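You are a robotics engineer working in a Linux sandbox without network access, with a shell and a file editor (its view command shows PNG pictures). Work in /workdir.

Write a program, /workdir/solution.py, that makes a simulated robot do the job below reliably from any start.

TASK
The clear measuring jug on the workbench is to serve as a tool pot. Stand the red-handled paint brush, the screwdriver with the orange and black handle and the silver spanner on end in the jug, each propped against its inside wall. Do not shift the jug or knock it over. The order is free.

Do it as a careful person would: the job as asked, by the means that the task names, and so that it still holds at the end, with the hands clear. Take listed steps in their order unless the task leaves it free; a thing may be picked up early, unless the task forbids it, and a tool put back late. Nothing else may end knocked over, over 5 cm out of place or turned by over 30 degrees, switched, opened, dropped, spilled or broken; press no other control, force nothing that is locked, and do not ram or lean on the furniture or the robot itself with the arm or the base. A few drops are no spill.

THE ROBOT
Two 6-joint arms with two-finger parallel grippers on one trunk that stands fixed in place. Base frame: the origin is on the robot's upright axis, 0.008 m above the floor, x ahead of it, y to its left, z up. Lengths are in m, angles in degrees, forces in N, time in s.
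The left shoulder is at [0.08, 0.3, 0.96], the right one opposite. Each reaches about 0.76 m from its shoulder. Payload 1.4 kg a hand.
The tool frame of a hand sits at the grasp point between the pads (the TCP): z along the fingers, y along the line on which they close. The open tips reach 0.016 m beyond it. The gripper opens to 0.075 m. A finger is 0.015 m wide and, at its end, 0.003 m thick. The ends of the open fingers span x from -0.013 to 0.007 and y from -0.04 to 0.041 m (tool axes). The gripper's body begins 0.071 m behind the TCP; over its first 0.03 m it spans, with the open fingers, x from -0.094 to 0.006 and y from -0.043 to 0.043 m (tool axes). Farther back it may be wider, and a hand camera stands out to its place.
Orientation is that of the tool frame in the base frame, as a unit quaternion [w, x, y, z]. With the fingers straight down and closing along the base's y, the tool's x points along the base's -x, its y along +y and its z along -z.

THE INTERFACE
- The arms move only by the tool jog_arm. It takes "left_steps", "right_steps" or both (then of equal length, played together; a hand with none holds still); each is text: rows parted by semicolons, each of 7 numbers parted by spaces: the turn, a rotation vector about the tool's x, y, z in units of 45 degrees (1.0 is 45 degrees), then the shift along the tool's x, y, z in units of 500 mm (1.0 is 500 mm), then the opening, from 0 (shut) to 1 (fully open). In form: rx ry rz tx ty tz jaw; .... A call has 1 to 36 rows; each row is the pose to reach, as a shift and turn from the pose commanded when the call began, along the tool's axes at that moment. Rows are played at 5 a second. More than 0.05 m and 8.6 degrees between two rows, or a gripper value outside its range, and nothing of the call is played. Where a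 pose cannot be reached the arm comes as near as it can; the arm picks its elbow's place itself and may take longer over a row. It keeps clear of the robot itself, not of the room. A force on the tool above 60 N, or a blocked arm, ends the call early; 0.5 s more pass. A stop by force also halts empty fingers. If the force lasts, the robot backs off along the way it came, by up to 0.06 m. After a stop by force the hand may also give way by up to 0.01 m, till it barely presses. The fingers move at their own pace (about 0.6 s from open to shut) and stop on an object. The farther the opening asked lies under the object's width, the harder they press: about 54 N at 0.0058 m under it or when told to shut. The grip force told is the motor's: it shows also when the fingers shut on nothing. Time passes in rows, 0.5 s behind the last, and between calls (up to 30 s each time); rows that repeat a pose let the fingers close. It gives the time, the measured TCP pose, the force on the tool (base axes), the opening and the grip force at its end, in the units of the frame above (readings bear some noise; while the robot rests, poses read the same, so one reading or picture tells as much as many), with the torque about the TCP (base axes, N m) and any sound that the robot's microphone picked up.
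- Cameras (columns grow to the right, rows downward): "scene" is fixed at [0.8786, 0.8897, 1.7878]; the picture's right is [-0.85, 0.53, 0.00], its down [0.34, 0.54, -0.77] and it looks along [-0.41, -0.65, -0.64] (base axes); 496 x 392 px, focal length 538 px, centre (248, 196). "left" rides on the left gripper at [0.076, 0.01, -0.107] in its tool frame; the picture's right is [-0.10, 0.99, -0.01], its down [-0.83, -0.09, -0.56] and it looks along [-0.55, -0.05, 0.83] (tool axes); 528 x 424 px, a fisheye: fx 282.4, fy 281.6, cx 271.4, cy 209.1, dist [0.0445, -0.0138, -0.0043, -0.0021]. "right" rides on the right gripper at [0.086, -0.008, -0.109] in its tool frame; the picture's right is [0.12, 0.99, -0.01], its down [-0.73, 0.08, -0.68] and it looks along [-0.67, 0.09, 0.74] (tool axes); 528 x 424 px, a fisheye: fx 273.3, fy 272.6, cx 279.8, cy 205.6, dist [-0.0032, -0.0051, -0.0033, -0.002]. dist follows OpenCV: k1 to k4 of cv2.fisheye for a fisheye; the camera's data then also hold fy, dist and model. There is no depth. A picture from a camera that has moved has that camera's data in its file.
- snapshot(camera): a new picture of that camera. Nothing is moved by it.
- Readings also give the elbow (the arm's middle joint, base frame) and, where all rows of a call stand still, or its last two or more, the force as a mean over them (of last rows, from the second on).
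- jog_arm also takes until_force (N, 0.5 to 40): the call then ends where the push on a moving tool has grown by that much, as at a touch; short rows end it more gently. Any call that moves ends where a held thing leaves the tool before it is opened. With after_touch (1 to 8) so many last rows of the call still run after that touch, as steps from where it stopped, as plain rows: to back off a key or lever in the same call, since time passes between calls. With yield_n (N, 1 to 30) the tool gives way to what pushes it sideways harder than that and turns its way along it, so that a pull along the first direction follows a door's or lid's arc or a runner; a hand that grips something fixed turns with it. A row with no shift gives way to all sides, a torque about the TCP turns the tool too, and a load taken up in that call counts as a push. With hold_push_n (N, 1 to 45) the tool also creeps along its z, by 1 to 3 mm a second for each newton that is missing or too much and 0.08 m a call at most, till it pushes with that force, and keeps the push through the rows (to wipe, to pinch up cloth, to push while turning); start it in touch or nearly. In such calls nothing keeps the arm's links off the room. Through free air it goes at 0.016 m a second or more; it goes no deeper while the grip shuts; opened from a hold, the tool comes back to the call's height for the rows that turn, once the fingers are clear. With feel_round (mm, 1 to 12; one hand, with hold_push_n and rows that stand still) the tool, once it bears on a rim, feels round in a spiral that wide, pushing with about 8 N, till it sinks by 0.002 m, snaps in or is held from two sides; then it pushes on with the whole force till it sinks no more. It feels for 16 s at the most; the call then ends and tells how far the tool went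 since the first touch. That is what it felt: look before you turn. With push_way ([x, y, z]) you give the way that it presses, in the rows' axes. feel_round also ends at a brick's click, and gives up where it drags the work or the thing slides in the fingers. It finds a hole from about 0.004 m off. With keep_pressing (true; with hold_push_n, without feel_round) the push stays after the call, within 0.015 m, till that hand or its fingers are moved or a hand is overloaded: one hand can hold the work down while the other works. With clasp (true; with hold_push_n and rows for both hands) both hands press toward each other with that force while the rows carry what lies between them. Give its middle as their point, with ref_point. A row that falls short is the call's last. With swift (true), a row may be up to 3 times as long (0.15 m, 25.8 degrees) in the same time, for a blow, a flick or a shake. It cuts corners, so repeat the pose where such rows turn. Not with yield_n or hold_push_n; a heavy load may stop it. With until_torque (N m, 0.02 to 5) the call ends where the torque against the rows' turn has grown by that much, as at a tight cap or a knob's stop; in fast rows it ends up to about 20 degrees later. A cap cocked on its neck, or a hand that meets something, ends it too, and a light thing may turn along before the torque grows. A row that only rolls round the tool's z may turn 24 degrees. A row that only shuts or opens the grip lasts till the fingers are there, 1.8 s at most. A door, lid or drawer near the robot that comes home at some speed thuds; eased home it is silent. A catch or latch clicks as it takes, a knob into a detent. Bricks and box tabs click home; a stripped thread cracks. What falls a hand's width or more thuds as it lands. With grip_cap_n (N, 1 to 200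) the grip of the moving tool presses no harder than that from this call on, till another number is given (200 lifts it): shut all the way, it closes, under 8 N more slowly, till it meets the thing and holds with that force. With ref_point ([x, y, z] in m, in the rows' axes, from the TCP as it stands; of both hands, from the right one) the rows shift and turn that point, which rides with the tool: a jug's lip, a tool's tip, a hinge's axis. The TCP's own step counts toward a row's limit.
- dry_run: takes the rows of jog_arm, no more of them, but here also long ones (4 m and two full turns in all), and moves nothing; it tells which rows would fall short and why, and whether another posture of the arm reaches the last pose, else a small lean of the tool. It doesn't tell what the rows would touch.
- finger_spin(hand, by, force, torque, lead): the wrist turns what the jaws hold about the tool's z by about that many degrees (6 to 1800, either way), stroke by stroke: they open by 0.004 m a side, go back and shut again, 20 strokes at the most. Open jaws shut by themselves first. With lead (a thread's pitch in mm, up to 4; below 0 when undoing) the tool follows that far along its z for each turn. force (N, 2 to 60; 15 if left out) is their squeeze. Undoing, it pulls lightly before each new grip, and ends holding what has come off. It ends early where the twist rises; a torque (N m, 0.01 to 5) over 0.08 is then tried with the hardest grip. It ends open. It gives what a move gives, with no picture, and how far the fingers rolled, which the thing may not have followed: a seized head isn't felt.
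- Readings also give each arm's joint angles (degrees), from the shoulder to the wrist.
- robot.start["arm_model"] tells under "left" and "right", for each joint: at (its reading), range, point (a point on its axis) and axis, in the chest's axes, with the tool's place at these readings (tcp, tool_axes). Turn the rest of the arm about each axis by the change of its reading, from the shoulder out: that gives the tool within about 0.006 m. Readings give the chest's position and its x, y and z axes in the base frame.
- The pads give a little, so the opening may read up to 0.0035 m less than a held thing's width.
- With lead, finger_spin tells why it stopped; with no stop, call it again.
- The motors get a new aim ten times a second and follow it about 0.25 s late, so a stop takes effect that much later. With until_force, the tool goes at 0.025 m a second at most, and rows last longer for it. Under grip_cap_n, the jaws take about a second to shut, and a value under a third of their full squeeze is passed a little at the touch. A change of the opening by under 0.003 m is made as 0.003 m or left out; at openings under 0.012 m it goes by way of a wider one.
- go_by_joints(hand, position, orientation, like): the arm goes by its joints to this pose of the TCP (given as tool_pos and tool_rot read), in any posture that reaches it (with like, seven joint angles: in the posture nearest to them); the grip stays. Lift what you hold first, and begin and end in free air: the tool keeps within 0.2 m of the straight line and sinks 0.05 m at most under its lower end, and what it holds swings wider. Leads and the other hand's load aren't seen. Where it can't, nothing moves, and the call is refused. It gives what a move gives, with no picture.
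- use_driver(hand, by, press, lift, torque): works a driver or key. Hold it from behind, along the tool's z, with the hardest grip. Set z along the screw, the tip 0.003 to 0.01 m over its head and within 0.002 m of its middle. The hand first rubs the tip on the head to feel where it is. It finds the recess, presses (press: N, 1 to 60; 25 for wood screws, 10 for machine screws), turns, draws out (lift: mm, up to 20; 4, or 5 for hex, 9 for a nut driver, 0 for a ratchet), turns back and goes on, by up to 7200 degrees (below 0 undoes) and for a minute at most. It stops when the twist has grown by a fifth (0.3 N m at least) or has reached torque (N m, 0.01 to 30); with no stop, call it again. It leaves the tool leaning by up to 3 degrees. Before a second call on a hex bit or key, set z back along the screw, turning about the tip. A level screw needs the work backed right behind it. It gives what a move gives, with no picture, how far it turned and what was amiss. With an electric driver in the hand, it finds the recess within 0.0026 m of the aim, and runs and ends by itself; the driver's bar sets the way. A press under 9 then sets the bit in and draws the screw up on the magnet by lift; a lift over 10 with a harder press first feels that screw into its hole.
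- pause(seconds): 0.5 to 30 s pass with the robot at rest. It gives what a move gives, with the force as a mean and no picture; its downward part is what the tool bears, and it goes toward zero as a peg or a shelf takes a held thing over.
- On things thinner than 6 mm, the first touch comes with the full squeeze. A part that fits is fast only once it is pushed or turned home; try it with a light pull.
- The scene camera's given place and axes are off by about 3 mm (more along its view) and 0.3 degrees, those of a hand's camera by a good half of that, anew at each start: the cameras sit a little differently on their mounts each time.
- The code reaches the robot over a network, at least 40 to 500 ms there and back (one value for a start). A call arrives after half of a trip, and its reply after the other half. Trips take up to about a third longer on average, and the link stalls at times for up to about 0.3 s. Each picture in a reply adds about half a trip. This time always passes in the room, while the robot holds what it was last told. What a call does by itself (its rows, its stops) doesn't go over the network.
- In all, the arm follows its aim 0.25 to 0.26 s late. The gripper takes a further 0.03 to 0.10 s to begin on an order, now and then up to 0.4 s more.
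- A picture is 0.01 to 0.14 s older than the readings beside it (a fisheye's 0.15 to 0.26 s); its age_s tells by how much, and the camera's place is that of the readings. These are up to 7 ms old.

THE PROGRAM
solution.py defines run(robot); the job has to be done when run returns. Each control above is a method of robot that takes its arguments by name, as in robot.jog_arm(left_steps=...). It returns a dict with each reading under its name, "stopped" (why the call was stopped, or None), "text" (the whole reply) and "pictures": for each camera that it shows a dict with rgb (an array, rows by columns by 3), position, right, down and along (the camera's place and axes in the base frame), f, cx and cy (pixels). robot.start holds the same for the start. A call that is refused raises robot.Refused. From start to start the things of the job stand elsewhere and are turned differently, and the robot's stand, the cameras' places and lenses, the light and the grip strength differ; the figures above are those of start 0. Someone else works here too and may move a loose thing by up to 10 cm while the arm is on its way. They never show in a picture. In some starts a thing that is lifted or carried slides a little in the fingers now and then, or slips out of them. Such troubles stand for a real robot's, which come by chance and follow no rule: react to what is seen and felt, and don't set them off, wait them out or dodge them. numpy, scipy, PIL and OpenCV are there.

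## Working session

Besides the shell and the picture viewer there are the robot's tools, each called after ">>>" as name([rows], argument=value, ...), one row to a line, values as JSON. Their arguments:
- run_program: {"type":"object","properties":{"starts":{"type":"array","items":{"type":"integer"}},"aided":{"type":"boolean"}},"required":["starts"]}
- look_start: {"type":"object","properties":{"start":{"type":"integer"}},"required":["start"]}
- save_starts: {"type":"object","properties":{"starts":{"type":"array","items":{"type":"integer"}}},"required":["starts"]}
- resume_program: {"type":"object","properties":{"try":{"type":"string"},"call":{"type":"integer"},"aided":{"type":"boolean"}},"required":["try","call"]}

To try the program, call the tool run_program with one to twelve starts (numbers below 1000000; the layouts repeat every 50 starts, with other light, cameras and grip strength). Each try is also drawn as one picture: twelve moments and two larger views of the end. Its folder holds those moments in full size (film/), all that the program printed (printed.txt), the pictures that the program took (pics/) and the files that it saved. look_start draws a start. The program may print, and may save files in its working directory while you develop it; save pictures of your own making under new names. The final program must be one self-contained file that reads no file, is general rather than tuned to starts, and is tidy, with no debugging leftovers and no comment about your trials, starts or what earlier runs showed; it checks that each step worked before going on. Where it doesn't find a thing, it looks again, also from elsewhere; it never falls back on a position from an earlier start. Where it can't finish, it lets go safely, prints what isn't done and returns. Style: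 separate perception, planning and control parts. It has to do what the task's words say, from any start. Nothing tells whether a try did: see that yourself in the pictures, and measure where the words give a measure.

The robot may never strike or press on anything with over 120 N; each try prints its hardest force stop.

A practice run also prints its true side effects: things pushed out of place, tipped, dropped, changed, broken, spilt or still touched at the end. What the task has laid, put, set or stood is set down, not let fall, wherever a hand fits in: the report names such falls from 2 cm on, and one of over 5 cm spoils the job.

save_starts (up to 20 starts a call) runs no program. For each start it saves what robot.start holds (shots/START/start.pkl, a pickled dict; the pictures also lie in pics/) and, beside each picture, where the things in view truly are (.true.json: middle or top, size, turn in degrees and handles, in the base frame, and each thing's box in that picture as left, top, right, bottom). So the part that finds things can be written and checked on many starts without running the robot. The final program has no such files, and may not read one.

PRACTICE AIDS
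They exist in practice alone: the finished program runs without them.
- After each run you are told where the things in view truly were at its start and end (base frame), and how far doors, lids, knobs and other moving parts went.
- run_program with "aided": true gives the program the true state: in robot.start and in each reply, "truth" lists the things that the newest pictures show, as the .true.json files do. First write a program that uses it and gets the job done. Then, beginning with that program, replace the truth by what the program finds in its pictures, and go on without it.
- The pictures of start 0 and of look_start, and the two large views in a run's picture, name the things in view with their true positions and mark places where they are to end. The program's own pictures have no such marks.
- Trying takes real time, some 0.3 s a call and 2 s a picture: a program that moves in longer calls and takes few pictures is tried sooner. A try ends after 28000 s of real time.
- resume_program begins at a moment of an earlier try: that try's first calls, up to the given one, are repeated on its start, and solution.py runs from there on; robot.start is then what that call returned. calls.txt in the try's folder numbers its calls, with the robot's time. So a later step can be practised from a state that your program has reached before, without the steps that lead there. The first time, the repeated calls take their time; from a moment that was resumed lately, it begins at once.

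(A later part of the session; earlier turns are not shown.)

```bash
cd /workdir && cat parts/60_plan.py parts/70_control.py
```

```text
# =============================================================================
# Planning
# =============================================================================

Load = namedtuple("Load", "tool seat")  # a held tool and its pose in the hand
Take = namedtuple("Take", "grip opening")  # grip: the hand's pose in the tool's frame
Shift = namedtuple("Shift", "grip opening goal")  # lay the tool down elsewhere
Rake = namedtuple("Rake", "grip opening pull")  # draw the tool nearer with the open fingers


def lack(values, wanted):
    """Zero where there is enough of a margin, one where none is left, and more beyond."""
    return np.maximum(1.0 - values / wanted, 0.0) ** 2


def grip_pose(tool, station, tilt, squint, flip=0.0):
    """A hand round a lying tool, its lowest fingertip on the bench, in the tool's frame."""
    R = turn(squint, 0, 0) @ turn(0, 0, flip) @ turn(0, -tilt, 0) @ turn(180.0, 0, 0)
    tips = FINGER_FRONT * np.abs(R[..., 2, 0]) + (tool.section(station)[0] + 0.003) * np.abs(R[..., 2, 1])
    bite = (tips - tool.height) / R[..., 2, 2]
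    return Pose(vector(station, 0.0, 0.0), R) @ Pose(vector(0.001, 0.0, bite - FINGER_TIP))


class Scene:
    """What is known of the room."""

    def __init__(self, bench, jug, tools):
        self.bench, self.jug = bench, jug
        self.tools = tools  # poses of the tools that lie or stand somewhere known
        self.stood = set()

    def distance(self, points, without=None):
        return np.min([self.jug.distance(points)]
                      + [tool.distance(pose, points) for tool, pose in self.tools.items() if tool is not without], 0)


class Planner:
    """Plans the motions of one arm in a scene. All searches minimise sums of lacking margins."""

    HOVER = 0.06
    WORKABLE = 0.75  # the highest cost at which a plan is still taken

    def __init__(self, calibration, scene):
        self.calibration, self.kinematics, self.scene = calibration, calibration.kinematics, scene
        self.pivot = self.kinematics.points[0]
        self.side = np.sign(self.pivot[1])

    def joint_slack(self, q):
        q = q - self.calibration.values[:6]
        return np.minimum(q - self.kinematics.low, self.kinematics.high - q).min(-1)

    def strain(self, hand):
        q, spare = self.kinematics.solve(hand)
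        return lack(self.joint_slack(q), 8.0) + lack(spare - 0.004, 0.012)

    def above(self, hand, height):
        """A hand pose raised, and drawn in as far as the arm's reach demands."""
        hand = hand.shifted(height * UP)
        missing = max(0.003 + 0.15 * height - self.kinematics.solve(hand)[1], 0.0)
        return hand.shifted(1.1 * missing * level(azimuth_of(self.pivot - hand.p)))

    def body(self, q, opening):
        """Centres and radii of balls that fill the hand, the wrist and the forearm."""
        k = self.kinematics
        links, balls = k.links(q), hand_balls(opening, self.calibration.mount)
        forearm = k.points[3] + np.array([[0.0], [0.2], [0.4]]) * (k.points[2] - k.points[3])
        centres = [(links[5] @ k.tool).apply(balls[:, :3]), links[3].apply([k.wrist + [0.065, 0.0, 0.0]]),
                   links[2].apply(forearm)]
        return np.concatenate(centres, -2), np.r_[balls[:, 3], 0.04, 0.045, 0.04, 0.04]

    def hand_cost(self, hand, opening, without, wanted=0.02):
        """Cost of a hand pose down on the bench."""
        centres, radii = self.body(self.kinematics.inverse(hand), opening)
        bench = self.scene.bench
        return (self.strain(hand) + lack(np.min(self.scene.distance(centres, without) - radii, -1), wanted)
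                + lack(np.min((centres[..., 2] - radii)[..., radii > 0.01], -1) - bench.height, 0.025)
                + 0.3 * np.minimum(lack(np.min(bench.room(centres) - radii, -1), 0.015), 1.5))

    def bed_cost(self, tool, pose):
        """Cost of leaving a tool lying in a pose."""
        centres, radii, bench = pose.apply(tool.balls[:, :3]), tool.balls[:, 3], self.scene.bench
        return (lack(np.min(self.scene.distance(centres, tool) - radii, -1), 0.03)
                + 0.5 * lack(np.min(bench.room(centres) - radii, -1), 0.025)
                + lack(bench.inside(pose.apply([tool.balance, 0.0, 0.0])) - 0.03, 0.05)
                + 0.3 * lack(bench.inside(centres).min(-1), 0.04))

    def take_cost(self, tool, pose, tilt, squint):
        grip = grip_pose(tool, tool.hold, tilt, squint)
        return (self.hand_cost(pose @ grip, self.opening_for(tool, tool.hold), tool)
                + 0.3 * ((tilt - 12.0) / 14.0) ** 4 + 0.3 * (squint / tool.squint) ** 4
                + 0.02 * ((tilt - 12.0) / 14.0) ** 2 + 0.02 * (squint / tool.squint) ** 2)

    @staticmethod
    def opening_for(tool, station):
        return 2.0 * tool.section(station)[0] + 0.028

    def plan_take(self, tool):
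        """A grasp near the head from which the tool can be stood up."""
        pose = self.scene.tools[tool]
        x, value = climb(lambda x: -self.take_cost(tool, pose, *x.T), [12.0, 0.0], [10.0, tool.squint], 6, 60)
        return -value, Take(grip_pose(tool, tool.hold, *x), self.opening_for(tool, tool.hold))

    def plan_shift(self, tool):
        """A grasp at the waist, and a place to lay the tool where it can then be taken by its head."""
        pose, opening = self.scene.tools[tool], self.opening_for(tool, tool.waist)
        yaw, outward = azimuth_of(pose.R[:, 0]), azimuth_of(pose.p - self.pivot)

        def unpack(x, flip):
            return (grip_pose(tool, tool.waist, x[..., 0], x[..., 1], flip),
                    tool.lying(x[..., 2], x[..., 3], x[..., 4], self.scene.bench.height))

        def cost(x, flip):
            grip, goal = unpack(x, flip)
            return (self.hand_cost(pose @ grip, opening, tool) + self.hand_cost(goal @ grip, opening, tool)
                    + self.bed_cost(tool, goal) + 1.5 * self.take_cost(tool, goal, x[:, 5], x[:, 6])
                    + 0.2 * (x[:, 0] / 45.0) ** 4 + 0.1 * (x[:, 1] / tool.squint) ** 4
                    + 2.0 * np.sum((goal.p - pose.p) ** 2, 1))

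        plans = []
        for flip in (0.0, 180.0):
            if abs(wrap(yaw + flip - outward)) > 50.0:
                for side in (-1.0, 1.0):
                    start = [15.0, 0.0, *(self.pivot + 0.47 * level(outward))[:2], outward + 85.0 * side, 12.0, 0.0]
                    x, value = climb(lambda x: -cost(x, flip), start, [15, 5, 0.04, 0.05, 20, 6, 4], 12, 120)
                    grip, goal = unpack(x, flip)
                    plans.append((-value, Shift(grip, opening, goal)))
        return min(plans, key=lambda plan: plan[0])

    def plan_rake(self, tool):
        """A place behind the tool for the open fingers, and the pull that brings it toward the arm."""
        pose, opening = self.scene.tools[tool], 0.07
        away = 90.0 * np.sign(pose.R[:, 1] @ (pose.p - self.pivot))
        inward = -pose.R @ level(away)
        needed = np.clip(np.linalg.norm((pose.p - self.pivot)[:2]) - 0.47, 0.04, 0.2)

        def grip(x):
            station, behind, tilt = x[..., 0], x[..., 1], x[..., 2]
            tip = vector(station, np.sign(away) * behind, FINGER_FRONT * np.abs(np.sin(np.radians(tilt))) - tool.height)
            return Pose(tip, hand_axes(away, tilt, 0.0)) @ Pose([0.0, 0.0, -FINGER_TIP])

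        def cost(x):
            hand, pull = pose @ grip(x), x[:, 3:] * inward
            return (self.hand_cost(hand, opening, None, 0.008) + lack(x[:, 1], 0.015)
                    + np.max([self.hand_cost(hand.shifted(share * pull), opening, tool)
                              + self.bed_cost(tool, pose.shifted(share * pull)) for share in (0.4, 0.7, 1.0)], 0)
                    + 0.2 * ((x[:, 0] - tool.balance) / 0.02) ** 2 + 10.0 * x[:, 1] ** 2
                    + 0.5 * (x[:, 3] / needed - 1.0) ** 2 + lack(x[:, 3] - 0.02, 0.02))

        x, value = climb(lambda x: -cost(x), [tool.balance, 0.04, 35.0, needed], [0.01, 0.01, 10.0, 0.03], 8, 80)
        return -value, Rake(grip(x), opening, (x[3] + 0.008) * inward)

    def plan_stand(self, load):
        """Tool poses from above the jug's mouth down to its floor and over to its wall."""
        tool, jug, grip = load.tool, self.scene.jug, load.seat.inverse()
        width, thick = tool.section(tool.foot - Jug.HEIGHT)
        held = 2.0 * tool.section(tool.hold)[0]
        shares = np.linspace(0.0, 1.0, 8)[:, None]

        def path(x):
            foot, gate = jug.floor + vector(*x[:, 0:2].T, 0.0), jug.mouth + vector(*x[:, 2:4].T, 0.0)
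            slant, sector, facing = unit(vector(*x[:, 4:6].T, 1.0)), x[:, 6:7], x[:, 7:8]
            rise = unit((1.0 - shares) * slant[:, None] + shares * unit(gate - foot)[:, None])
            depth = shares * np.linalg.norm(gate - foot, axis=1)[:, None, None] - (1.0 - shares) * 0.03
            bulk = thick + (width - thick) * np.abs(np.sin(np.radians(facing - sector)))
            rest = jug.mouth + (Jug.radius(Jug.HEIGHT) - Jug.WALL - 0.006 - bulk) * level(sector[:, 0])
            return tool.standing(np.hstack([gate[:, None] - depth * rise, foot[:, None]]),
                                 np.hstack([rise, (rest - foot)[:, None]]), facing)

        def terms(x):
            poses = path(x)
            hands = poses @ grip
            room = np.min(self.scene.distance(poses.apply(tool.balls[:, :3]), tool) - tool.balls[:, 3], -1)
            gaps = []
            for hand, opening in ((hands[:, 4:], held), (self.withdrawal(hands[:, -1:]), held + 0.02)):
                centres, radii = self.body(self.kinematics.inverse(hand), opening)
                gaps.append(np.min(self.scene.distance(centres, tool) - radii, (1, 2)))
            rise = -poses.R[:, -1, :, 0]
            lean, skew = (np.degrees(np.arcsin(np.sum(rise * level(x[:, 6] + a), 1))) for a in (0.0, 90.0))
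            return [self.strain(hands).max(1), lack(room[:, :3].min(1), 0.022), lack(room[:, :-1].min(1), 0.014),
                    lack(room[:, -1], 0.005), lack(np.min(gaps, 0), 0.016), lack(lean - 5.0, 9.0),
                    0.1 * (skew / 5.0) ** 2, 0.1 * (wrap(x[:, 6] - tool.sector) / 30.0) ** 2,
                    0.1 * tool.flat * (np.sin(np.radians(x[:, 7] - x[:, 6])) / 0.4) ** 2,
                    0.3 * np.sum(x[:, 4:6] ** 2, 1)]

        home = azimuth_of(self.pivot - jug.base)
        starts = [[*0.015 * level(sector)[:2], *0.015 * level(sector)[:2], *0.2 * level(home)[:2], sector, home]
                  for sector in tool.sector + np.arange(-90.0, 91.0, 45.0)]
        x, value = climb(lambda x: -sum(terms(x)), starts, [0.01, 0.01, 0.01, 0.01, 0.15, 0.15, 20, 15], 14, 100)
        note("stand", tool.name, x.round(3), np.ravel(terms(x[None])).round(2))
        return float(np.max(terms(x[None])[:6])), path(x[None])[0]

    @staticmethod
    def withdrawal(hand):
        """Hand poses that draw the open fingers back from a standing tool."""
        back = np.array([0.0, 0.02, 0.04, 0.07])[:, None]
        return (hand @ Pose(-back * UP)).shifted(0.3 * back * UP)

    def plan_view(self, target, wide, azimuth, elevation, distance):
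        """A hand pose whose camera looks at a target from about that side, its picture's width along wide."""
        mount = self.calibration.mount
        free_middle = (np.degrees(np.arctan2(mount.R[0, 2], mount.R[2, 2])) + 10.0) / 2

        def hand(x):
            a, e, d, roll = np.moveaxis(x, -1, 0)
            sight = -unit(level(a) + np.tan(np.radians(e))[..., None] * UP)
            narrow = unit(np.cross(wide, sight))
            R = np.stack([narrow, np.cross(sight, narrow), sight], -1) @ turn(0, 0, roll) @ turn(0, -free_middle, 0)
            return Pose(target - d[..., None] * sight, R) @ Pose(-mount.p)

        def cost(x):
            return (3.0 * self.hand_cost(hand(x), 0.0, None, 0.07) + np.sin(np.radians(x[:, 3])) ** 2
                    + 0.1 * np.sum(((x[:, :3] - [azimuth, elevation, distance]) / [20.0, 10.0, 0.04]) ** 2, 1))

        starts = [[azimuth, elevation, distance, roll] for roll in (0.0, 180.0)]
        return hand(climb(lambda x: -cost(x), starts, [20.0, 10.0, 0.03, 30.0], 7, 80)[0])

    def plan_watch(self):
        """A pose at the arm's own side from which its camera sees the jug and the room above it."""
        return self.plan_view(self.scene.jug.mouth + 0.01 * UP, UP, 118.0 * self.side, 25.0, 0.34)

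    def plan_route(self, start, goal, opening, load, other):
        """Hand poses along a clear way through the air; other holds the balls of the other arm."""
        shares = np.linspace(0.0, 1.0, 25)[1:, None]
        q0, q1 = self.kinematics.inverse(start), self.kinematics.inverse(goal)
        bench, (others, other_radii) = self.scene.bench, (part[other[1] >= 0.02] for part in other)
        others, other_radii = np.vstack([others, other[0][:1]]), np.r_[other_radii + 0.02, 0.04]
        farthest = max(np.linalg.norm((pose.p - self.pivot)[:2]) for pose in (start, goal))

        def joints(x):
            return (q0 + shares * (q1 - q0) + np.sin(np.pi * shares) * x[..., None, :6]
                    + np.sin(2 * np.pi * shares) * x[..., None, 6:])

        def terms(x):
            q = joints(x)[:, :-1]
            hands, (centres, radii), astray = self.kinematics.forward(q), self.body(q, opening), 0.0
            if load:
                carried = (hands @ load.seat).apply(load.tool.balls[::2, :3])
                centres, radii = np.concatenate([centres, carried], -2), np.r_[radii, load.tool.balls[::2, 3]]
                astray = 0.1 * lack(bench.inside(carried.mean(-2)), 0.07)
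            apart = np.linalg.norm(centres[..., ::4, None, :] - others, axis=-1) - other_radii
            room = np.min([np.min(self.scene.distance(centres) - radii, -1), apart.min((-1, -2)),
                           np.min(centres[..., 2] - radii, -1) - bench.height - 0.01,
                           np.min(bench.room(centres) - radii, -1) + 0.01, 0.008 * self.joint_slack(q)], 0)
            beyond = np.linalg.norm((hands.p - self.pivot)[..., :2], axis=-1) - farthest
            return room.min(1), np.mean(lack(room, 0.05) + astray + lack(0.04 - beyond, 0.04), 1)

        def cost(x):
            least, crowding = terms(x)
            return 3.0 * lack(least, 0.025) + crowding + 0.1 * np.sum((x / 30.0) ** 2, 1)

        x = np.zeros(12)
        if cost(x[None])[0] > 0.03:
            x = climb(lambda x: -cost(x), x, np.repeat([12.0, 5.0], 6), 12, 50)[0]
        note("route", x.round(), terms(x[None]))
        return float(terms(x[None])[0][0]), self.kinematics.forward(joints(x))


# =============================================================================
# Control: the arms
# =============================================================================

class Setback(Exception):
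    """A step did not work."""


class Arm:
    """Moves one arm through true poses, keeps track of what it was told, and takes its camera's pictures."""

    BRISK, STEADY, GENTLE = (0.04, 7.5), (0.022, 5.0), (0.008, 2.0)  # the longest shift and turn in one row

    def __init__(self, robot, side):
        start = robot.start
        self.robot, self.side = robot, side
        self._read(start)
        self.aim, self.jaw = self.reading, self.opening
        chest = Pose(start["chest position"], np.transpose(start["chest axes"]))
        self.kinematics = Kinematics(start["arm_model"][side], chest)
        self.calibration = Calibration(self.kinematics, self.reading.inverse() @ camera_pose(start["pictures"][side]))
        self.wood = np.zeros(3, np.float32)

    def _read(self, reply):
        w, *xyz = reply[f"{self.side}_tool_rot"]
        self.reading = Pose(reply[f"{self.side}_tool_pos"], Rotation.from_quat([*xyz, w]).as_matrix())
        self.opening = reply[f"{self.side}_grip_width"]

    @property
    def pose(self):
        return self.calibration.true_pose(self.reading)

    def look(self):
        view = View(self.robot.snapshot(camera=self.side)["pictures"][self.side], self.calibration, self.opening)
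        view.colour -= self.wood
        return view

    def _play(self, aims, **options):
        for first in range(0, len(aims), 36):
            batch = aims[first:first + 36]
            steps = [self.aim.inverse() @ aim for aim in batch]
            jaw = np.clip(self.jaw / FULL_OPENING, 0.0, 1.0)
            rows = [" ".join(f"{v:.6f}" for v in (*rotvec_of(step.R) / 45.0, *step.p / 0.5, jaw)) for step in steps]
            try:
                reply = self.robot.jog_arm(**{f"{self.side}_steps": ";".join(rows)}, **options)
            except self.robot.Refused as refusal:
                raise Setback(f"a move was refused ({refusal})") from None
            self._read(reply)
            short = any("out of reach" in key for key in reply)
            note(self.side, len(batch), self.pose.p, "lag", (1000 * (batch[-1].p - self.reading.p)).round(1), "F", reply[self.side + "_ft_force"], "w", self.opening, reply["stopped"] or "", *[v for k, v in reply.items() if "reach" in k or "sound" in k])
            self.aim = self.reading if short or reply["stopped"] else batch[-1]
            if reply["stopped"]:
                raise Setback(f"the {self.side} arm was stopped ({reply['stopped']})")

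    def follow(self, poses, pace, **options):
        """Go through poses at an even pace."""
        marks = [self.aim] + [self.calibration.reading_for(pose) for pose in poses]
        rows = np.cumsum([0.0] + [np.max(a.gap(b) / pace) + 1e-6 for a, b in zip(marks, marks[1:])])
        places = np.interp(np.linspace(0.0, rows[-1], int(rows[-1]) + 2)[1:-1], rows, np.arange(len(rows)))
        self._play([marks[int(k)].toward(marks[int(k) + 1], k % 1.0) for k in places] + 2 * marks[-1:], **options)

    def swing(self, goal):
        """Go to a pose with all joints turning evenly."""
        k = self.kinematics
        self.follow(k.forward(np.linspace(k.inverse(self.pose), k.inverse(goal), 13)[1:]), self.BRISK)

    def correct(self, goal, share=1.0):
        """Add what is missing to the command, since the soft joints come to rest short of it."""
        k = self.kinematics
        aim = k.forward(k.inverse(self.aim) + share * (k.inverse(goal) - k.inverse(self.pose)))
        self.follow([self.calibration.true_pose(aim)], self.GENTLE)

    def settle(self, goal, within=0.002):
        for _ in range(4):
            if np.all(self.pose.gap(goal) < (within, 400.0 * within)):
                return
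            self.correct(goal, 0.85)

    def touch_down(self, goal):
        """Sink in small steps till the hand stops following, not far below the goal; then ease off."""
        self.settle(goal.shifted(0.006 * UP))
        heights = [self.pose.p[2]]
        while heights[-1] > goal.p[2] - 0.009 and len(heights) < 10:
            self._play([self.aim.shifted(-0.003 * UP)])
            heights.append(self.pose.p[2])
            if len(heights) > 3 and heights[-3] - heights[-1] < 0.0015:
                self._play([self.aim.shifted(0.004 * UP)])
                break
        note("touch", (1000 * (np.array(heights) - goal.p[2])).round(1), "off", (1000 * goal.local(self.pose.p)).round(1))

    def set_jaw(self, opening):
        self.jaw = opening
        self._play(3 * [self.aim])
```

```bash
cd /workdir && cat parts/80_job.py devwrap.py
```

```text
# =============================================================================
# Control: the job
# =============================================================================

class Job:
    STANCES = [  # inward swivel, reach, height over the shoulder, tilt, roll and extra inward turn for looking round
        (0, 0.28, 0.10, 16, 0, 0), (12, 0.40, 0.13, 28, -85, 0), (0, 0.46, 0.10, 30, 0, 0), (-8, 0.37, 0.11, 20, 80, 0),
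        (8, 0.50, 0.15, 42, 100, 0), (12, 0.42, 0.14, 55, 15, 35), (25, 0.36, 0.12, 22, 0, 0)]
    TOOL_LIKENESS, HELD_LIKENESS, STANDING_LIKENESS, JUG_LIKENESS = 0.38, 0.25, 0.08, 0.3
    TRIES = 2

    def __init__(self, robot):
        self.arms = [Arm(robot, side) for side in ("left", "right")]
        self.scene = None
        self.planners, self.loads = {}, {}

    def other(self, arm):
        return self.arms[arm is self.arms[0]]

    # ---- moving about

    @staticmethod
    def stance(arm, swivel, reach, height, tilt, roll, inward):
        pivot, shoulder = arm.kinematics.points[:2]
        side = np.sign(pivot[1])
        place = [*pivot[:2], shoulder[2] + height] + reach * level(-side * swivel)
        return Pose(place, hand_axes(-side * (swivel + inward), tilt, side * roll))

    def travel(self, arm, goal):
        if np.all(arm.pose.gap(goal) < (0.012, 2.0)):
            return
        other, load = self.other(arm), self.loads.get(arm)
        balls = self.planners[other].body(other.kinematics.inverse(other.pose), other.opening)
        room, route = self.planners[arm].plan_route(arm.pose, goal, max(arm.jaw, arm.opening), load, balls)
        if room < 0.002:
            raise Setback("there is no clear way for the arm")
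        arm.follow(route, arm.STEADY if load else arm.BRISK)

    def lift(self, arm):
        arm.follow([self.planners[arm].above(arm.pose, height) for height in (0.025, Planner.HOVER)], arm.GENTLE)

    def watch(self, arm):
        """Take the arm aside, its fingers shut, and picture the jug."""
        arm.jaw = 0.003
        self.travel(arm, self.planners[arm].plan_watch())
        return arm.look()

    # ---- finding things

    def survey(self):
        for arm in self.arms:
            arm.follow([arm.pose.shifted(max(arm.kinematics.points[1, 2] + 0.01 - arm.pose.p[2], 0.0) * UP)], arm.BRISK)
            arm.jaw = 0.003
        views = []
        for change in (np.zeros(6), (-6, 0.0, 0.03, 8, -15, 15)):
            for stance in self.STANCES:
                for arm in self.arms:
                    arm.swing(self.stance(arm, *np.add(stance, change)))
                    views.append(arm.look())
            self.scene = self.read_scene(views)
            if self.scene:
                self.planners = {arm: Planner(arm.calibration, self.scene) for arm in self.arms}
                return
        raise Setback("the bench or the jug was not found")

    def read_scene(self, views):
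        height = calibrate(views, [arm.calibration for arm in self.arms])
        if height is None:
            return None
        for arm in self.arms:
            own = [view for view in views if view.calibration is arm.calibration]
            wood = wood_colour(own, height)
            arm.wood += wood
            for view in own:
                view.colour -= wood
        keep("cal", height, [arm.calibration.values for arm in self.arms], [arm.wood for arm in self.arms])
        base, value = find_jug(views, height)
        if value < self.JUG_LIKENESS:
            return None
        fits = {tool: find_lying(tool, views, height) for tool in TOOLS}
        tools = {tool: pose for tool, (pose, value) in fits.items() if value > self.TOOL_LIKENESS}

        def known(points):
            return np.min([np.linalg.norm(points - base, axis=-1) - 0.08]
                          + [tool.distance(pose, points) - tool.height - 0.012 for tool, pose in tools.items()], 0)

        keep("jug", base)
        return Scene(Bench(views, height, known), Jug(base, find_handle(base, views)), tools)

    def spot(self, tool, views):
        """Note where these views show the tool lying; false where they do not."""
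        pose, value = find_lying(tool, views, self.scene.bench.height, self.scene.tools.get(tool))
        if value > self.TOOL_LIKENESS:
            self.scene.tools[tool] = pose
        return value > self.TOOL_LIKENESS

    def look_over(self, arm, tool):
        """Find a tool again that lies near its last place."""
        planner, place, views = self.planners[arm], self.scene.tools[tool].p, []
        arm.jaw = 0.003
        for offset in (-0.05, 0.05):
            inward = azimuth_of(planner.pivot - place)
            self.travel(arm, planner.plan_view(place + offset * level(inward), level(inward + 90.0), inward, 65.0, 0.33))
            views.append(arm.look())
        if not self.spot(tool, views):
            del self.scene.tools[tool]
            raise Setback("it is no longer where it was")

    def search(self, tool):
        """Look all over the bench for a tool."""
        views = []
        for arm in self.arms:
            for stance in self.STANCES:
                self.travel(arm, self.stance(arm, *stance))
                views.append(arm.look())
            views.append(self.watch(arm))
        if not self.spot(tool, views):
            raise Setback("it was not found")

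    def check_jug(self, views):
        """Follow the jug if it is no longer in its place."""
        jug, height = self.scene.jug, self.scene.bench.height
        base, value = find_jug(views, height, jug.base)
        note("jug moved", (1000 * (base - jug.base)).round(1), value)
        if value > self.JUG_LIKENESS and np.linalg.norm(base - jug.base) > 0.012:
            views = [self.watch(arm) for arm in self.arms if arm not in self.loads]
            base, value = find_jug(views, height, base)
            self.scene.jug = Jug(base, find_handle(base, views))
            for tool in self.scene.stood:
                self.scene.tools[tool] = self.scene.tools[tool].shifted(base - jug.base)

    def inspect(self, views):
        """Measure how the tools stand in the jug."""
        for tool in TOOLS:
            if tool in self.scene.stood or tool not in self.scene.tools:
                pose, value = find_standing(tool, self.scene.jug, views, self.scene.tools.get(tool))
                if value > self.STANDING_LIKENESS and tool in self.scene.stood:
                    self.scene.tools[tool] = pose

    # ---- on the bench

    def choose(self, tool):
        """The arm and the plan for the next step with a lying tool."""
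        place = self.scene.tools[tool].p
        arms = sorted(self.arms, key=lambda arm: np.linalg.norm(place - self.planners[arm].pivot))
        for method in (Planner.plan_take, Planner.plan_shift, Planner.plan_rake):
            for arm in arms:
                cost, plan = method(self.planners[arm], tool)
                note("plan", arm.side, type(plan).__name__, round(cost, 2))
                if cost < Planner.WORKABLE:
                    return arm, plan
        raise Setback("no hand can get at it")

    def approach(self, arm, tool, plan):
        """Bring the open hand over the tool and look again; false where the tool has moved."""
        expected = self.scene.tools[tool] @ plan.grip
        self.travel(self.other(arm), self.planners[self.other(arm)].plan_watch())
        arm.jaw = plan.opening
        self.travel(arm, self.planners[arm].above(expected, Planner.HOVER))
        if self.spot(tool, [arm.look()]) and np.all((self.scene.tools[tool] @ plan.grip).gap(expected) < (0.012, 6.0)):
            return True
        self.scene.tools[tool] = expected @ plan.grip.inverse()
        self.look_over(arm, tool)
        return False

    def lower(self, arm, goal):
        arm.follow([self.planners[arm].above(goal, height) for height in (0.03, 0.012)], arm.GENTLE)
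        arm.touch_down(goal)

    def check_grip(self, arm):
        tool, seat = self.loads[arm]
        width = 2.0 * tool.section(seat.local([0.0, 0.0, 0.01])[0])[0]
        if not 0.5 * width < arm.opening < width + 0.012:
            raise Setback("it is not between the fingers")

    def pick_up(self, arm, tool, plan):
        pose = self.scene.tools[tool]
        goal = pose @ plan.grip
        self.lower(arm, goal)
        arm.set_jaw(0.0)
        along = plan.grip.shifted([pose.local(arm.pose.p)[0] - plan.grip.p[0], 0.0, 0.0])
        self.loads[arm] = Load(tool, along.inverse())
        del self.scene.tools[tool]
        self.check_grip(arm)
        find_held(*self.loads[arm], arm.look())
        self.lift(arm)
        self.check_grip(arm)
        find_held(*self.loads[arm], arm.look())

    def lay_down(self, arm, plan):
        goal = plan.goal @ plan.grip
        self.travel(arm, self.planners[arm].above(goal, Planner.HOVER))
        self.check_grip(arm)
        self.lower(arm, goal)
        arm.set_jaw(plan.opening)
        self.scene.tools[self.loads.pop(arm).tool] = plan.goal
        self.lift(arm)

    def rake(self, arm, tool, plan):
        self.lower(arm, self.scene.tools[tool] @ plan.grip)
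        end = arm.pose.shifted(plan.pull + 0.001 * UP)
        arm.follow([end, end.shifted(-0.012 * unit(plan.pull))], arm.GENTLE)
        self.scene.tools[tool] = self.scene.tools[tool].shifted(plan.pull - 0.008 * unit(plan.pull))
        self.lift(arm)
        self.look_over(arm, tool)

    def fetch(self, tool):
        """Get the tool into a hand by its head, first bringing it to where that can be done. Gives the arm."""
        for _ in range(7):
            arm, plan = self.choose(tool)
            if not self.approach(arm, tool, plan):
                continue
            if isinstance(plan, Rake):
                self.rake(arm, tool, plan)
                continue
            self.pick_up(arm, tool, plan)
            if isinstance(plan, Take):
                return arm
            self.lay_down(arm, plan)
        raise Setback("it could not be taken up")

    # ---- at the jug

    def measure_load(self, arm, backdrop):
        """See how the tool sits in the hand. Gives how far that moves its foot."""
        self.check_grip(arm)
        tool, seat = self.loads[arm]
        found, value = find_held(tool, seat, arm.look(), self.other(arm).look().keep_changes(backdrop))
        if value < self.HELD_LIKENESS:
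            raise Setback("it does not show in the hand")
        self.loads[arm] = Load(tool, found)
        return np.linalg.norm(found.apply([tool.foot, 0.0, 0.0]) - seat.apply([tool.foot, 0.0, 0.0]))

    def stand(self, arm):
        planner, tool = self.planners[arm], self.loads[arm].tool
        backdrop = self.watch(self.other(arm))
        self.check_jug([backdrop])
        for _ in range(4):
            cost, path = planner.plan_stand(self.loads[arm])
            if cost > Planner.WORKABLE:
                raise Setback("there is no way into the jug as it is held")
            self.travel(arm, path[0] @ self.loads[arm].seat.inverse())
            if self.measure_load(arm, backdrop) < 0.012:
                break
        for stage in (path[:1], path[1:4], path[4:7]):
            hands = stage @ self.loads[arm].seat.inverse()
            arm.follow(hands, arm.GENTLE)
            arm.settle(hands[-1], 0.003)
            if len(stage.p) > 1:
                self.measure_load(arm, backdrop)
        hands = path[7:] @ self.loads[arm].seat.inverse()
        arm.follow(hands.shifted(0.008 * UP), arm.GENTLE)
        arm.touch_down(hands[-1])
        keep("release", tool.name, (arm.pose @ self.loads[arm].seat).p, (arm.pose @ self.loads[arm].seat).R)
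        arm.set_jaw(arm.opening + 0.02)
        self.scene.tools[tool] = arm.pose @ self.loads.pop(arm).seat
        self.scene.stood.add(tool)
        arm.follow(planner.withdrawal(arm.pose)[1:], arm.GENTLE)

    # ---- the whole job

    def recover(self, arm):
        if arm in self.loads:
            del self.loads[arm]
            arm.set_jaw(0.05)
        if arm.pose.p[2] < self.scene.bench.height + 0.05:
            self.lift(arm)

    def run(self):
        self.survey()
        tries = dict.fromkeys(TOOLS, 0)
        while waiting := [tool for tool in TOOLS if tool not in self.scene.stood and tries[tool] < self.TRIES]:
            tool = min(waiting, key=lambda tool: tries[tool] // 2)
            tries[tool] += 1
            try:
                if tool not in self.scene.tools:
                    self.search(tool)
                self.stand(self.fetch(tool))
            except Setback as setback:
                print(f"{tool.name}: {setback}")
                note("SETBACK", tool.name, setback)
                for arm in self.arms:
                    self.recover(arm)
            self.inspect([self.watch(arm) for arm in self.arms])


def run(robot):
    job = Job(robot)
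    try:
        job.run()
    except Setback as setback:
        print(f"Stopped: {setback}")
    missing = [tool.name for tool in TOOLS if not job.scene or tool not in job.scene.stood]
    print(f"Not standing in the jug: {', '.join(missing)}" if missing else "All three tools stand in the jug")


_run = run


def run(robot):
    import pickle, time, io, contextlib, traceback
    log = [("start", {}, robot.start)]

    class Recorder:
        start, Refused = robot.start, robot.Refused

        def __getattr__(self, name):
            def call(**kw):
                out = getattr(robot, name)(**kw)
                log.append((name, kw, out))
                return out
            return call
    notes = open("notes.txt", "w")
    np.set_printoptions(precision=4, suppress=True, linewidth=200)
    globals()["note"] = lambda *a: print("[%d]" % (len(log) - 1), *a, file=notes, flush=True)
    kept = []
    globals()["keep"] = lambda *a: kept.append((len(log) - 1, *a))
    _look = Arm.look

    def look(self):
        view = _look(self)
        view.call = len(log) - 1
        return view
    Arm.look = look
    t = time.process_time()
    try:
        _run(Recorder())
    finally:
        note("cpu", time.process_time() - t)
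        pickle.dump(log, open("log.pkl", "wb"))
        pickle.dump(kept, open("kept.pkl", "wb"))
```

```bash
cd /workdir && cat parts/50_jug.py ed.py show.py tl.py ends.py t_after.py t_plan.py; ls; ls runs | tail -40
```

```text
# =============================================================================
# Perception: the jug
# =============================================================================

def faint(step, limit):
    """Keeps small colour steps, as clear plastic makes them, and fades out the large ones of solid things."""
    return step / limit * np.exp(0.5 - 0.5 * (step / limit) ** 2)


def jug_outline(bases, view):
    """Points round the sides and the foot of the jug's outline, and the outward directions there."""
    sight = view.pose.p - bases
    facing = np.degrees(np.arctan2(sight[:, 1:2], sight[:, :1]))
    graze = np.degrees(np.arccos(np.minimum(Jug.radius(sight[:, 2:]) / np.hypot(sight[:, :1], sight[:, 1:2]), 0.9)))
    side = np.arange(0.008, 0.125, 0.008)
    heights = np.r_[side, np.full(9, 0.003), side]
    azimuths = facing + graze * np.r_[-np.ones_like(side), np.linspace(-0.9, 0.9, 9), np.ones_like(side)]
    radial = level(azimuths)
    points = bases[:, None] + Jug.radius(heights)[:, None] * radial + heights[:, None] * UP
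    under = unit(np.cross(points - view.pose.p, level(azimuths + 90.0)))
    return points, np.where(heights[:, None] < side[0], under, radial)


def jug_likeness(bases, views, blur=1.0):
    """How well a grey tint with a dark seam fits the outline of jugs at these places."""
    total = count = 0.0
    offsets = 0.0055 * blur * np.array([-1.0, 0.0, 1.0]) - 0.0025
    for view in views:
        points, outward = jug_outline(bases, view)
        colour, seen = view.sample(view.colour, points[:, :, None] + offsets[:, None] * outward[:, :, None])
        bright, warmth, seen = colour[..., 0], colour[..., 1:].sum(-1), seen.all(2)
        tint = faint(warmth[..., 2] - warmth[..., 0], 0.12)
        seam = faint((bright[..., 0] + bright[..., 2]) / 2 - bright[..., 1], 0.20)
        clear = np.exp(-0.5 * ((bright[..., 2] - bright[..., 0]) / 0.3) ** 2)
        total, count = total + np.sum(seen * clear * (0.6 * tint + 0.4 * seam), 1), count + seen.sum(1)
    return total / np.maximum(count, 15 + 8 * len(views))


def find_jug(views, bench, near=None):
    """Where the jug most likely stands, and its likeness there."""
    low, high = ((0.32, -0.42), (0.78, 0.42)) if near is None else (near[:2] - 0.13, near[:2] + 0.13)
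    x, y = np.meshgrid(*(np.arange(a, b, 0.007) for a, b in zip(low, high)))
    places = np.c_[x.ravel(), y.ravel()]

    def score(xy, blur=1.0):
        return jug_likeness(np.c_[xy, np.full(len(xy), bench)], views, blur)

    coarse = score(places, 2.0)
    peaks = np.flatnonzero(coarse == ndimage.maximum_filter(coarse.reshape(x.shape), 9).ravel())
    fits = [climb(score, places[k], [0.004, 0.004], rounds=5, count=30) for k in peaks[np.argsort(-coarse[peaks])[:4]]]
    note("jug", [(np.round(a, 3), round(b, 2)) for a, b in fits])
    place, value = max(fits, key=lambda fit: fit[1])
    return np.r_[place, bench], value


def find_handle(base, views):
    """Azimuth of the jug's handle, or None where no direction stands out."""
    azimuths = np.arange(0.0, 360.0, 2.0)
    points = base + Jug.HANDLE[:, :1] * level(azimuths)[:, None] + Jug.HANDLE[:, 1:] * UP
    total = count = 0.0
    for view in views:
        across = unit(np.cross(np.gradient(points, axis=1), points - view.pose.p))
        colour, seen = view.sample(view.colour, np.stack([points - 0.014 * across, points, points + 0.014 * across]))
        warmth, seen = colour[..., 1:].sum(-1), seen.all(0)
        strip = faint(warmth[0] - warmth[1], 0.08) + faint(warmth[2] - warmth[1], 0.08)
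        total, count = total + np.sum(seen * strip, 1) / 2, count + seen.sum(1)
    value = total / np.maximum(count, 30)
    best = azimuths[value.argmax()]
    lead = value.max() - value[np.abs(wrap(azimuths - best)) > 20.0].max()
    note("handle", best, value.max(), lead)
    return best if lead > 0.1 else None
def sub(f,a,b):
    f='/workdir/parts/'+f if '/' not in f else f
    s=open(f).read();assert s.count(a)==1,(f,a,s.count(a));open(f,'w').write(s.replace(a,b))
def between(f,a,b,new):
    f='/workdir/parts/'+f if '/' not in f else f
    s=open(f).read();assert s.count(a)==1,(f,a,s.count(a));i=s.index(a);j=s.index(b,i+1) if b else len(s);open(f,'w').write(s[:i]+new+s[j:])
# show.py run calls [scale]: overlays of kept fits on their pictures
from off import *
class Run:
    def __init__(s,run):
        s.run=run;s.L=L=pickle.load(open(run+'/log.pkl','rb'));s.K=pickle.load(open(run+'/kept.pkl','rb'));s.C=cals(L[0][2])
        k=[k for k in s.K if k[1]=='cal'][-1];s.z=k[2];s.W=dict(zip(HANDS,k[4]))
        for c,v in zip(s.C.values(),k[3]): c.values=v
        s.jug=Jug([k for k in s.K if k[1]=='jug'][-1][2])
    def view(s,i):
        c=s.L[i][1]['camera'];last=[o for n,_,o in s.L[:i] if n!='snapshot'][-1]
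        v=View(s.L[i][2]['pictures'][c],s.C[c],last[c+'_grip_width']);v.colour-=s.W[c];v.call=i;v.side=c;return v
    def truth(s,i,name):
        for t in s.L[i][2].get('truth',[]):
            if t['name']==NAME.get(name,name): return t
TOOL={t.name:t for t in TOOLS}
def big(v): return cv2.resize(v.rgb,None,fx=2,fy=2,interpolation=cv2.INTER_CUBIC)
def dots(im,v,P,c=(0,255,255),r=2):
    for p in v.project(P).reshape(-1,2): cv2.circle(im,tuple((p*2+.5).round().astype(int).tolist()),r,c,-1)
def overlay(v,tool,pose,text='',im=None,jug=None):
    im=big(v) if im is None else im
    if tool: dots(im,v,tool.outline(pose[None],v.pose.p)[0,::2].mean(1))
    if jug:
        for h in (0,.145): dots(im,v,jug.base+h*UP+Jug.radius(h)*level(np.arange(0,360,15.)),(0,255,0))
    cv2.putText(im,text,(10,40),0,1.3,(255,255,0),2);return im
if __name__=='__main__':
    R=Run(glob.glob('runs/'+sys.argv[1])[-1]);ims=[];calls=eval(sys.argv[2]);done=set()
    for c in calls:
        for k in R.K:
            if k[1]=='fit' and k[0]==c and len(k[6])<5:
                for i in k[6]: ims.append(overlay(R.view(i),TOOL[k[2]],Pose(k[3],k[4]),'%d %s %.2f'%(i,k[2],k[5]),jug=R.jug));done.add(c)
        if c not in done and R.L[c][0]=='snapshot': ims.append(overlay(R.view(c),None,None,str(c),jug=R.jug))
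    mont(ims,'pics/a.png',4,float(sys.argv[3]) if len(sys.argv)>3 else .45)
# tl.py glob [v]: compact timeline of a run
from show import *
import re
def frame(R):
    T={}
    for n,kw,o in R.L[:31]:
        for t in o.get('truth',[]): T[t['name']]=t
    F=[k for k in R.K if k[1]=='fit'][:3]
    a=np.array([T[NAME[k[2]]]['centre'] for k in F]);b=np.array([k[3] for k in F]);ca,cb=a.mean(0),b.mean(0)
    z=((b-cb)[:,0]+1j*(b-cb)[:,1])@((a-ca)[:,0]-1j*(a-ca)[:,1]);Q=turn(0,0,np.degrees(np.angle(z)))
    return Pose(cb-Q@ca,Q),T
def true_axis(R,F,i,name):
    t=R.truth(i,name)
    if t is None: return None
    c=F.apply(t['centre']);return c,unit(c-F.apply(t['handles'][0])) if name!='spanner' else F.R@unit(level(t['yaw'])*np.cos(np.radians(t['tilt']))-UP*np.sin(np.radians(t['tilt'])))
if __name__=='__main__':
  for run in sorted(glob.glob('runs/'+sys.argv[1]),key=lambda r:int(r.split('start')[1])):
    R=Run(run);print('==',run);ev=[];aided='truth' in R.L[0][2]
    pat=sys.argv[2] if len(sys.argv)>2 else 'held|SETBACK|stopped|thud'
    for l in open(run+'/notes.txt'):
        m=re.match(r'\[(\d+)\] (.*)',l)
        if m and re.search(pat,l): ev.append((int(m[1]),re.sub(' +',' ',m[2])[:150]))
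    if aided:
        F,T=frame(R);j=T['measuring jug']
        for i in range(len(R.L)):
            t=R.truth(i,'measuring jug')
            if t and (np.abs(np.subtract(t['centre'],j['centre'])).max()>.0015 or t['tilt']!=j['tilt']): ev.append((i,'JUG %s tilt %d'%((1000*np.subtract(t['centre'],j['centre'])).round(),t['tilt'])));j=t
        for k in R.K:
            if k[1]=='release':
                t=R.truth(k[0],k[2])
                if t: ev.append((k[0],'release %s foot over floor %.0f, centre err %s'%(k[2],1000*(t['foot_top_z'][0]-j['foot_top_z'][0]-.007),(1000*(k[3]-F.apply(t['centre']))).round())))
    for i,s in sorted(ev,key=lambda e:e[0]): print(i,s)
# ends.py glob: last two pictures of each run, cropped round the jug, upright
from show import *
ims=[]
for run in sorted(glob.glob('runs/'+sys.argv[1]),key=lambda r:int(r.split('start')[1])):
    R=Run(run)
    for side in HANDS:
        v=R.view([i for i,l in enumerate(R.L) if l[0]=='snapshot' and l[1]['camera']==side][-1]);v.free[:]=1
        c=R.jug.base+.11*UP;s=unit(c-v.pose.p);r=unit(np.cross(s,UP));d=np.cross(s,r)
        x,y=np.meshgrid(np.linspace(-.11,.11,310),np.linspace(-.14,.12,366))
        im=v.sample(v.rgb.astype(np.float32),c+x[...,None]*r+y[...,None]*d)[0];im=np.clip(im*130/im.mean(),0,255).astype(np.uint8).copy()
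        cv2.putText(im,run[9:]+side[0],(5,20),0,.7,(255,255,0),2);ims.append(im)
mont(ims,'pics/a.png',6,1.)
from tl import *
def state(R,i,name):
    t=R.truth(i,name);j=R.truth(i,'measuring jug')
    if not(t and j): return None
    ax=np.array(j['centre'])-.014*level(j['yaw']);ax[2]=j['foot_top_z'][0]
    d=level(t['yaw'])*np.cos(np.radians(t['tilt']))-UP*np.sin(np.radians(t['tilt']));c=np.array(t['centre'])-ax
    if name!='spanner': d=unit(np.subtract(t['centre'],t['handles'][0]))
    else:
        s=np.clip((c[2]-.007)/.085,0,1);d=level(t['yaw'])*np.sqrt(1-s*s)-s*UP
    f=c+TOOL[name].foot*d;g=c+d*(.145-c[2])/d[2]
    return np.r_[f*1000,g[:2]*1000,np.degrees(np.arccos(-d[2]))].round()
if __name__=='__main__':
  for run in sorted(glob.glob('runs/'+sys.argv[1]),key=lambda r:int(r.split('start')[1])):
    R=Run(run);print(run)
    for k in R.K:
        if k[1]=='release' and k[2]!='spanner':
            P=Pose(k[3],k[4]);print(' ',k[2][:5],'believed',((P.apply([TOOL[k[2]].foot,0,0])-R.jug.base)*1000).round(),end=' ');last=None
            for i in range(k[0],len(R.L)):
                s=state(R,i,k[2])
                if s is not None and(last is None or np.abs(s-last).max()>6): print('+%d'%(i-k[0]),' '.join('%d'%v for v in s),end=' | ');last=s
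            print()
from off import *
def scene_of(s):
    f=s.run+'/scene.pkl'
    if not os.path.exists(f):
        b=find_jug(s.V,s.z)[0];pickle.dump((b,find_handle(b,s.V),[find_lying(t,s.V,s.z)[0] for t in TOOLS]),open(f,'wb'))
    b,h,P=pickle.load(open(f,'rb'));tools=dict(zip(TOOLS,P))
    known=lambda p:np.min([t.distance(q,p+t.height*UP)-.012-t.height for t,q in tools.items()]+[np.linalg.norm(p-b,axis=-1)-.08],0)
    return Scene(Bench(s.V,s.z,known),Jug(b,h),tools)
if __name__=='__main__':
  ims=[]
  for r in SURVEYS:
    s=survey(r);sc=scene_of(s);print(r);B=sc.bench
    im=np.dstack([(B._room<0)*200,(B._inside>0)*70,(B._inside>0)*70]).astype(np.uint8)
    def draw(pts,col):
        for p in pts: cv2.circle(im,tuple(((p[:2]-B.low)/.0025).round().astype(int)[::-1].tolist()),1,col,-1)
    draw(sc.jug.base+.058*level(np.arange(0,360,10.)),(255,255,255))
    for tool in TOOLS:
        pl=Planner(s.C['left' if tool is SPANNER else 'right'],sc);t0=time.time();out=[]
        draw(sc.tools[tool].apply(tool.balls[:,:3]),(255,255,0))
        for k in range(4):
            for f in (pl.plan_take,pl.plan_shift,pl.plan_rake):
                c,p=f(tool);out.append('%s %.2f'%(type(p).__name__,c))
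                if c<pl.WORKABLE: break
            else: out.append('FAIL');break
            if isinstance(p,Take): break
            sc.tools[tool]=p.goal if isinstance(p,Shift) else sc.tools[tool].shifted(p.pull*(1-.008/np.linalg.norm(p.pull)))
            draw(sc.tools[tool].apply(tool.balls[:,:3]),(0,255,0) if isinstance(p,Shift) else (80,120,255))
        print('  ',tool.name,out,'%.1fs'%(time.time()-t0));t0=time.time()
        sol.note=lambda *a:print('      ',*a[2:],end=' ')
        c,path=pl.plan_stand(Load(tool,(p.grip if isinstance(p,Take) else grip_pose(tool,tool.hold,12,0)).inverse()));print('%.1fs'%(time.time()-t0));sol.note=lambda *a:None
        sc.tools[tool]=path[-1]
    ims.append(im[::-1,::-1].copy())
  mont(ims,'pics/c.png',3,1)
__pycache__
ba.py
ba2.py
build.sh
dev.py
devwrap.py
dump.py
ed.py
ends.py
explore1.py
explore2.py
explore3.py
explore4.py
meas.py
meas2.py
mont.py
off.py
parts
parts_v1
pics
rect.py
runs
shots
show.py
solution.py
start0
t_after.py
t_cal.py
t_col.py
t_cross.py
t_dist.py
t_edge.py
t_find.py
t_held.py
t_jug.py
t_pl.py
t_plan.py
t_prior.py
t_prof.py
t_st.py
t_stand.py
tl.py
003_start0
004_start0
004_start1
004_start3
005_start0
005_start1
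005_start2
006_start13
006_start18
006_start21
006_start23
006_start26
006_start27
006_start3
006_start32
006_start36
006_start4
006_start7
006_start9
007_start3
008_start4
008_start9
009_start0
009_start1
009_start10
009_start2
009_start5
009_start6
009_start7
009_start8
```

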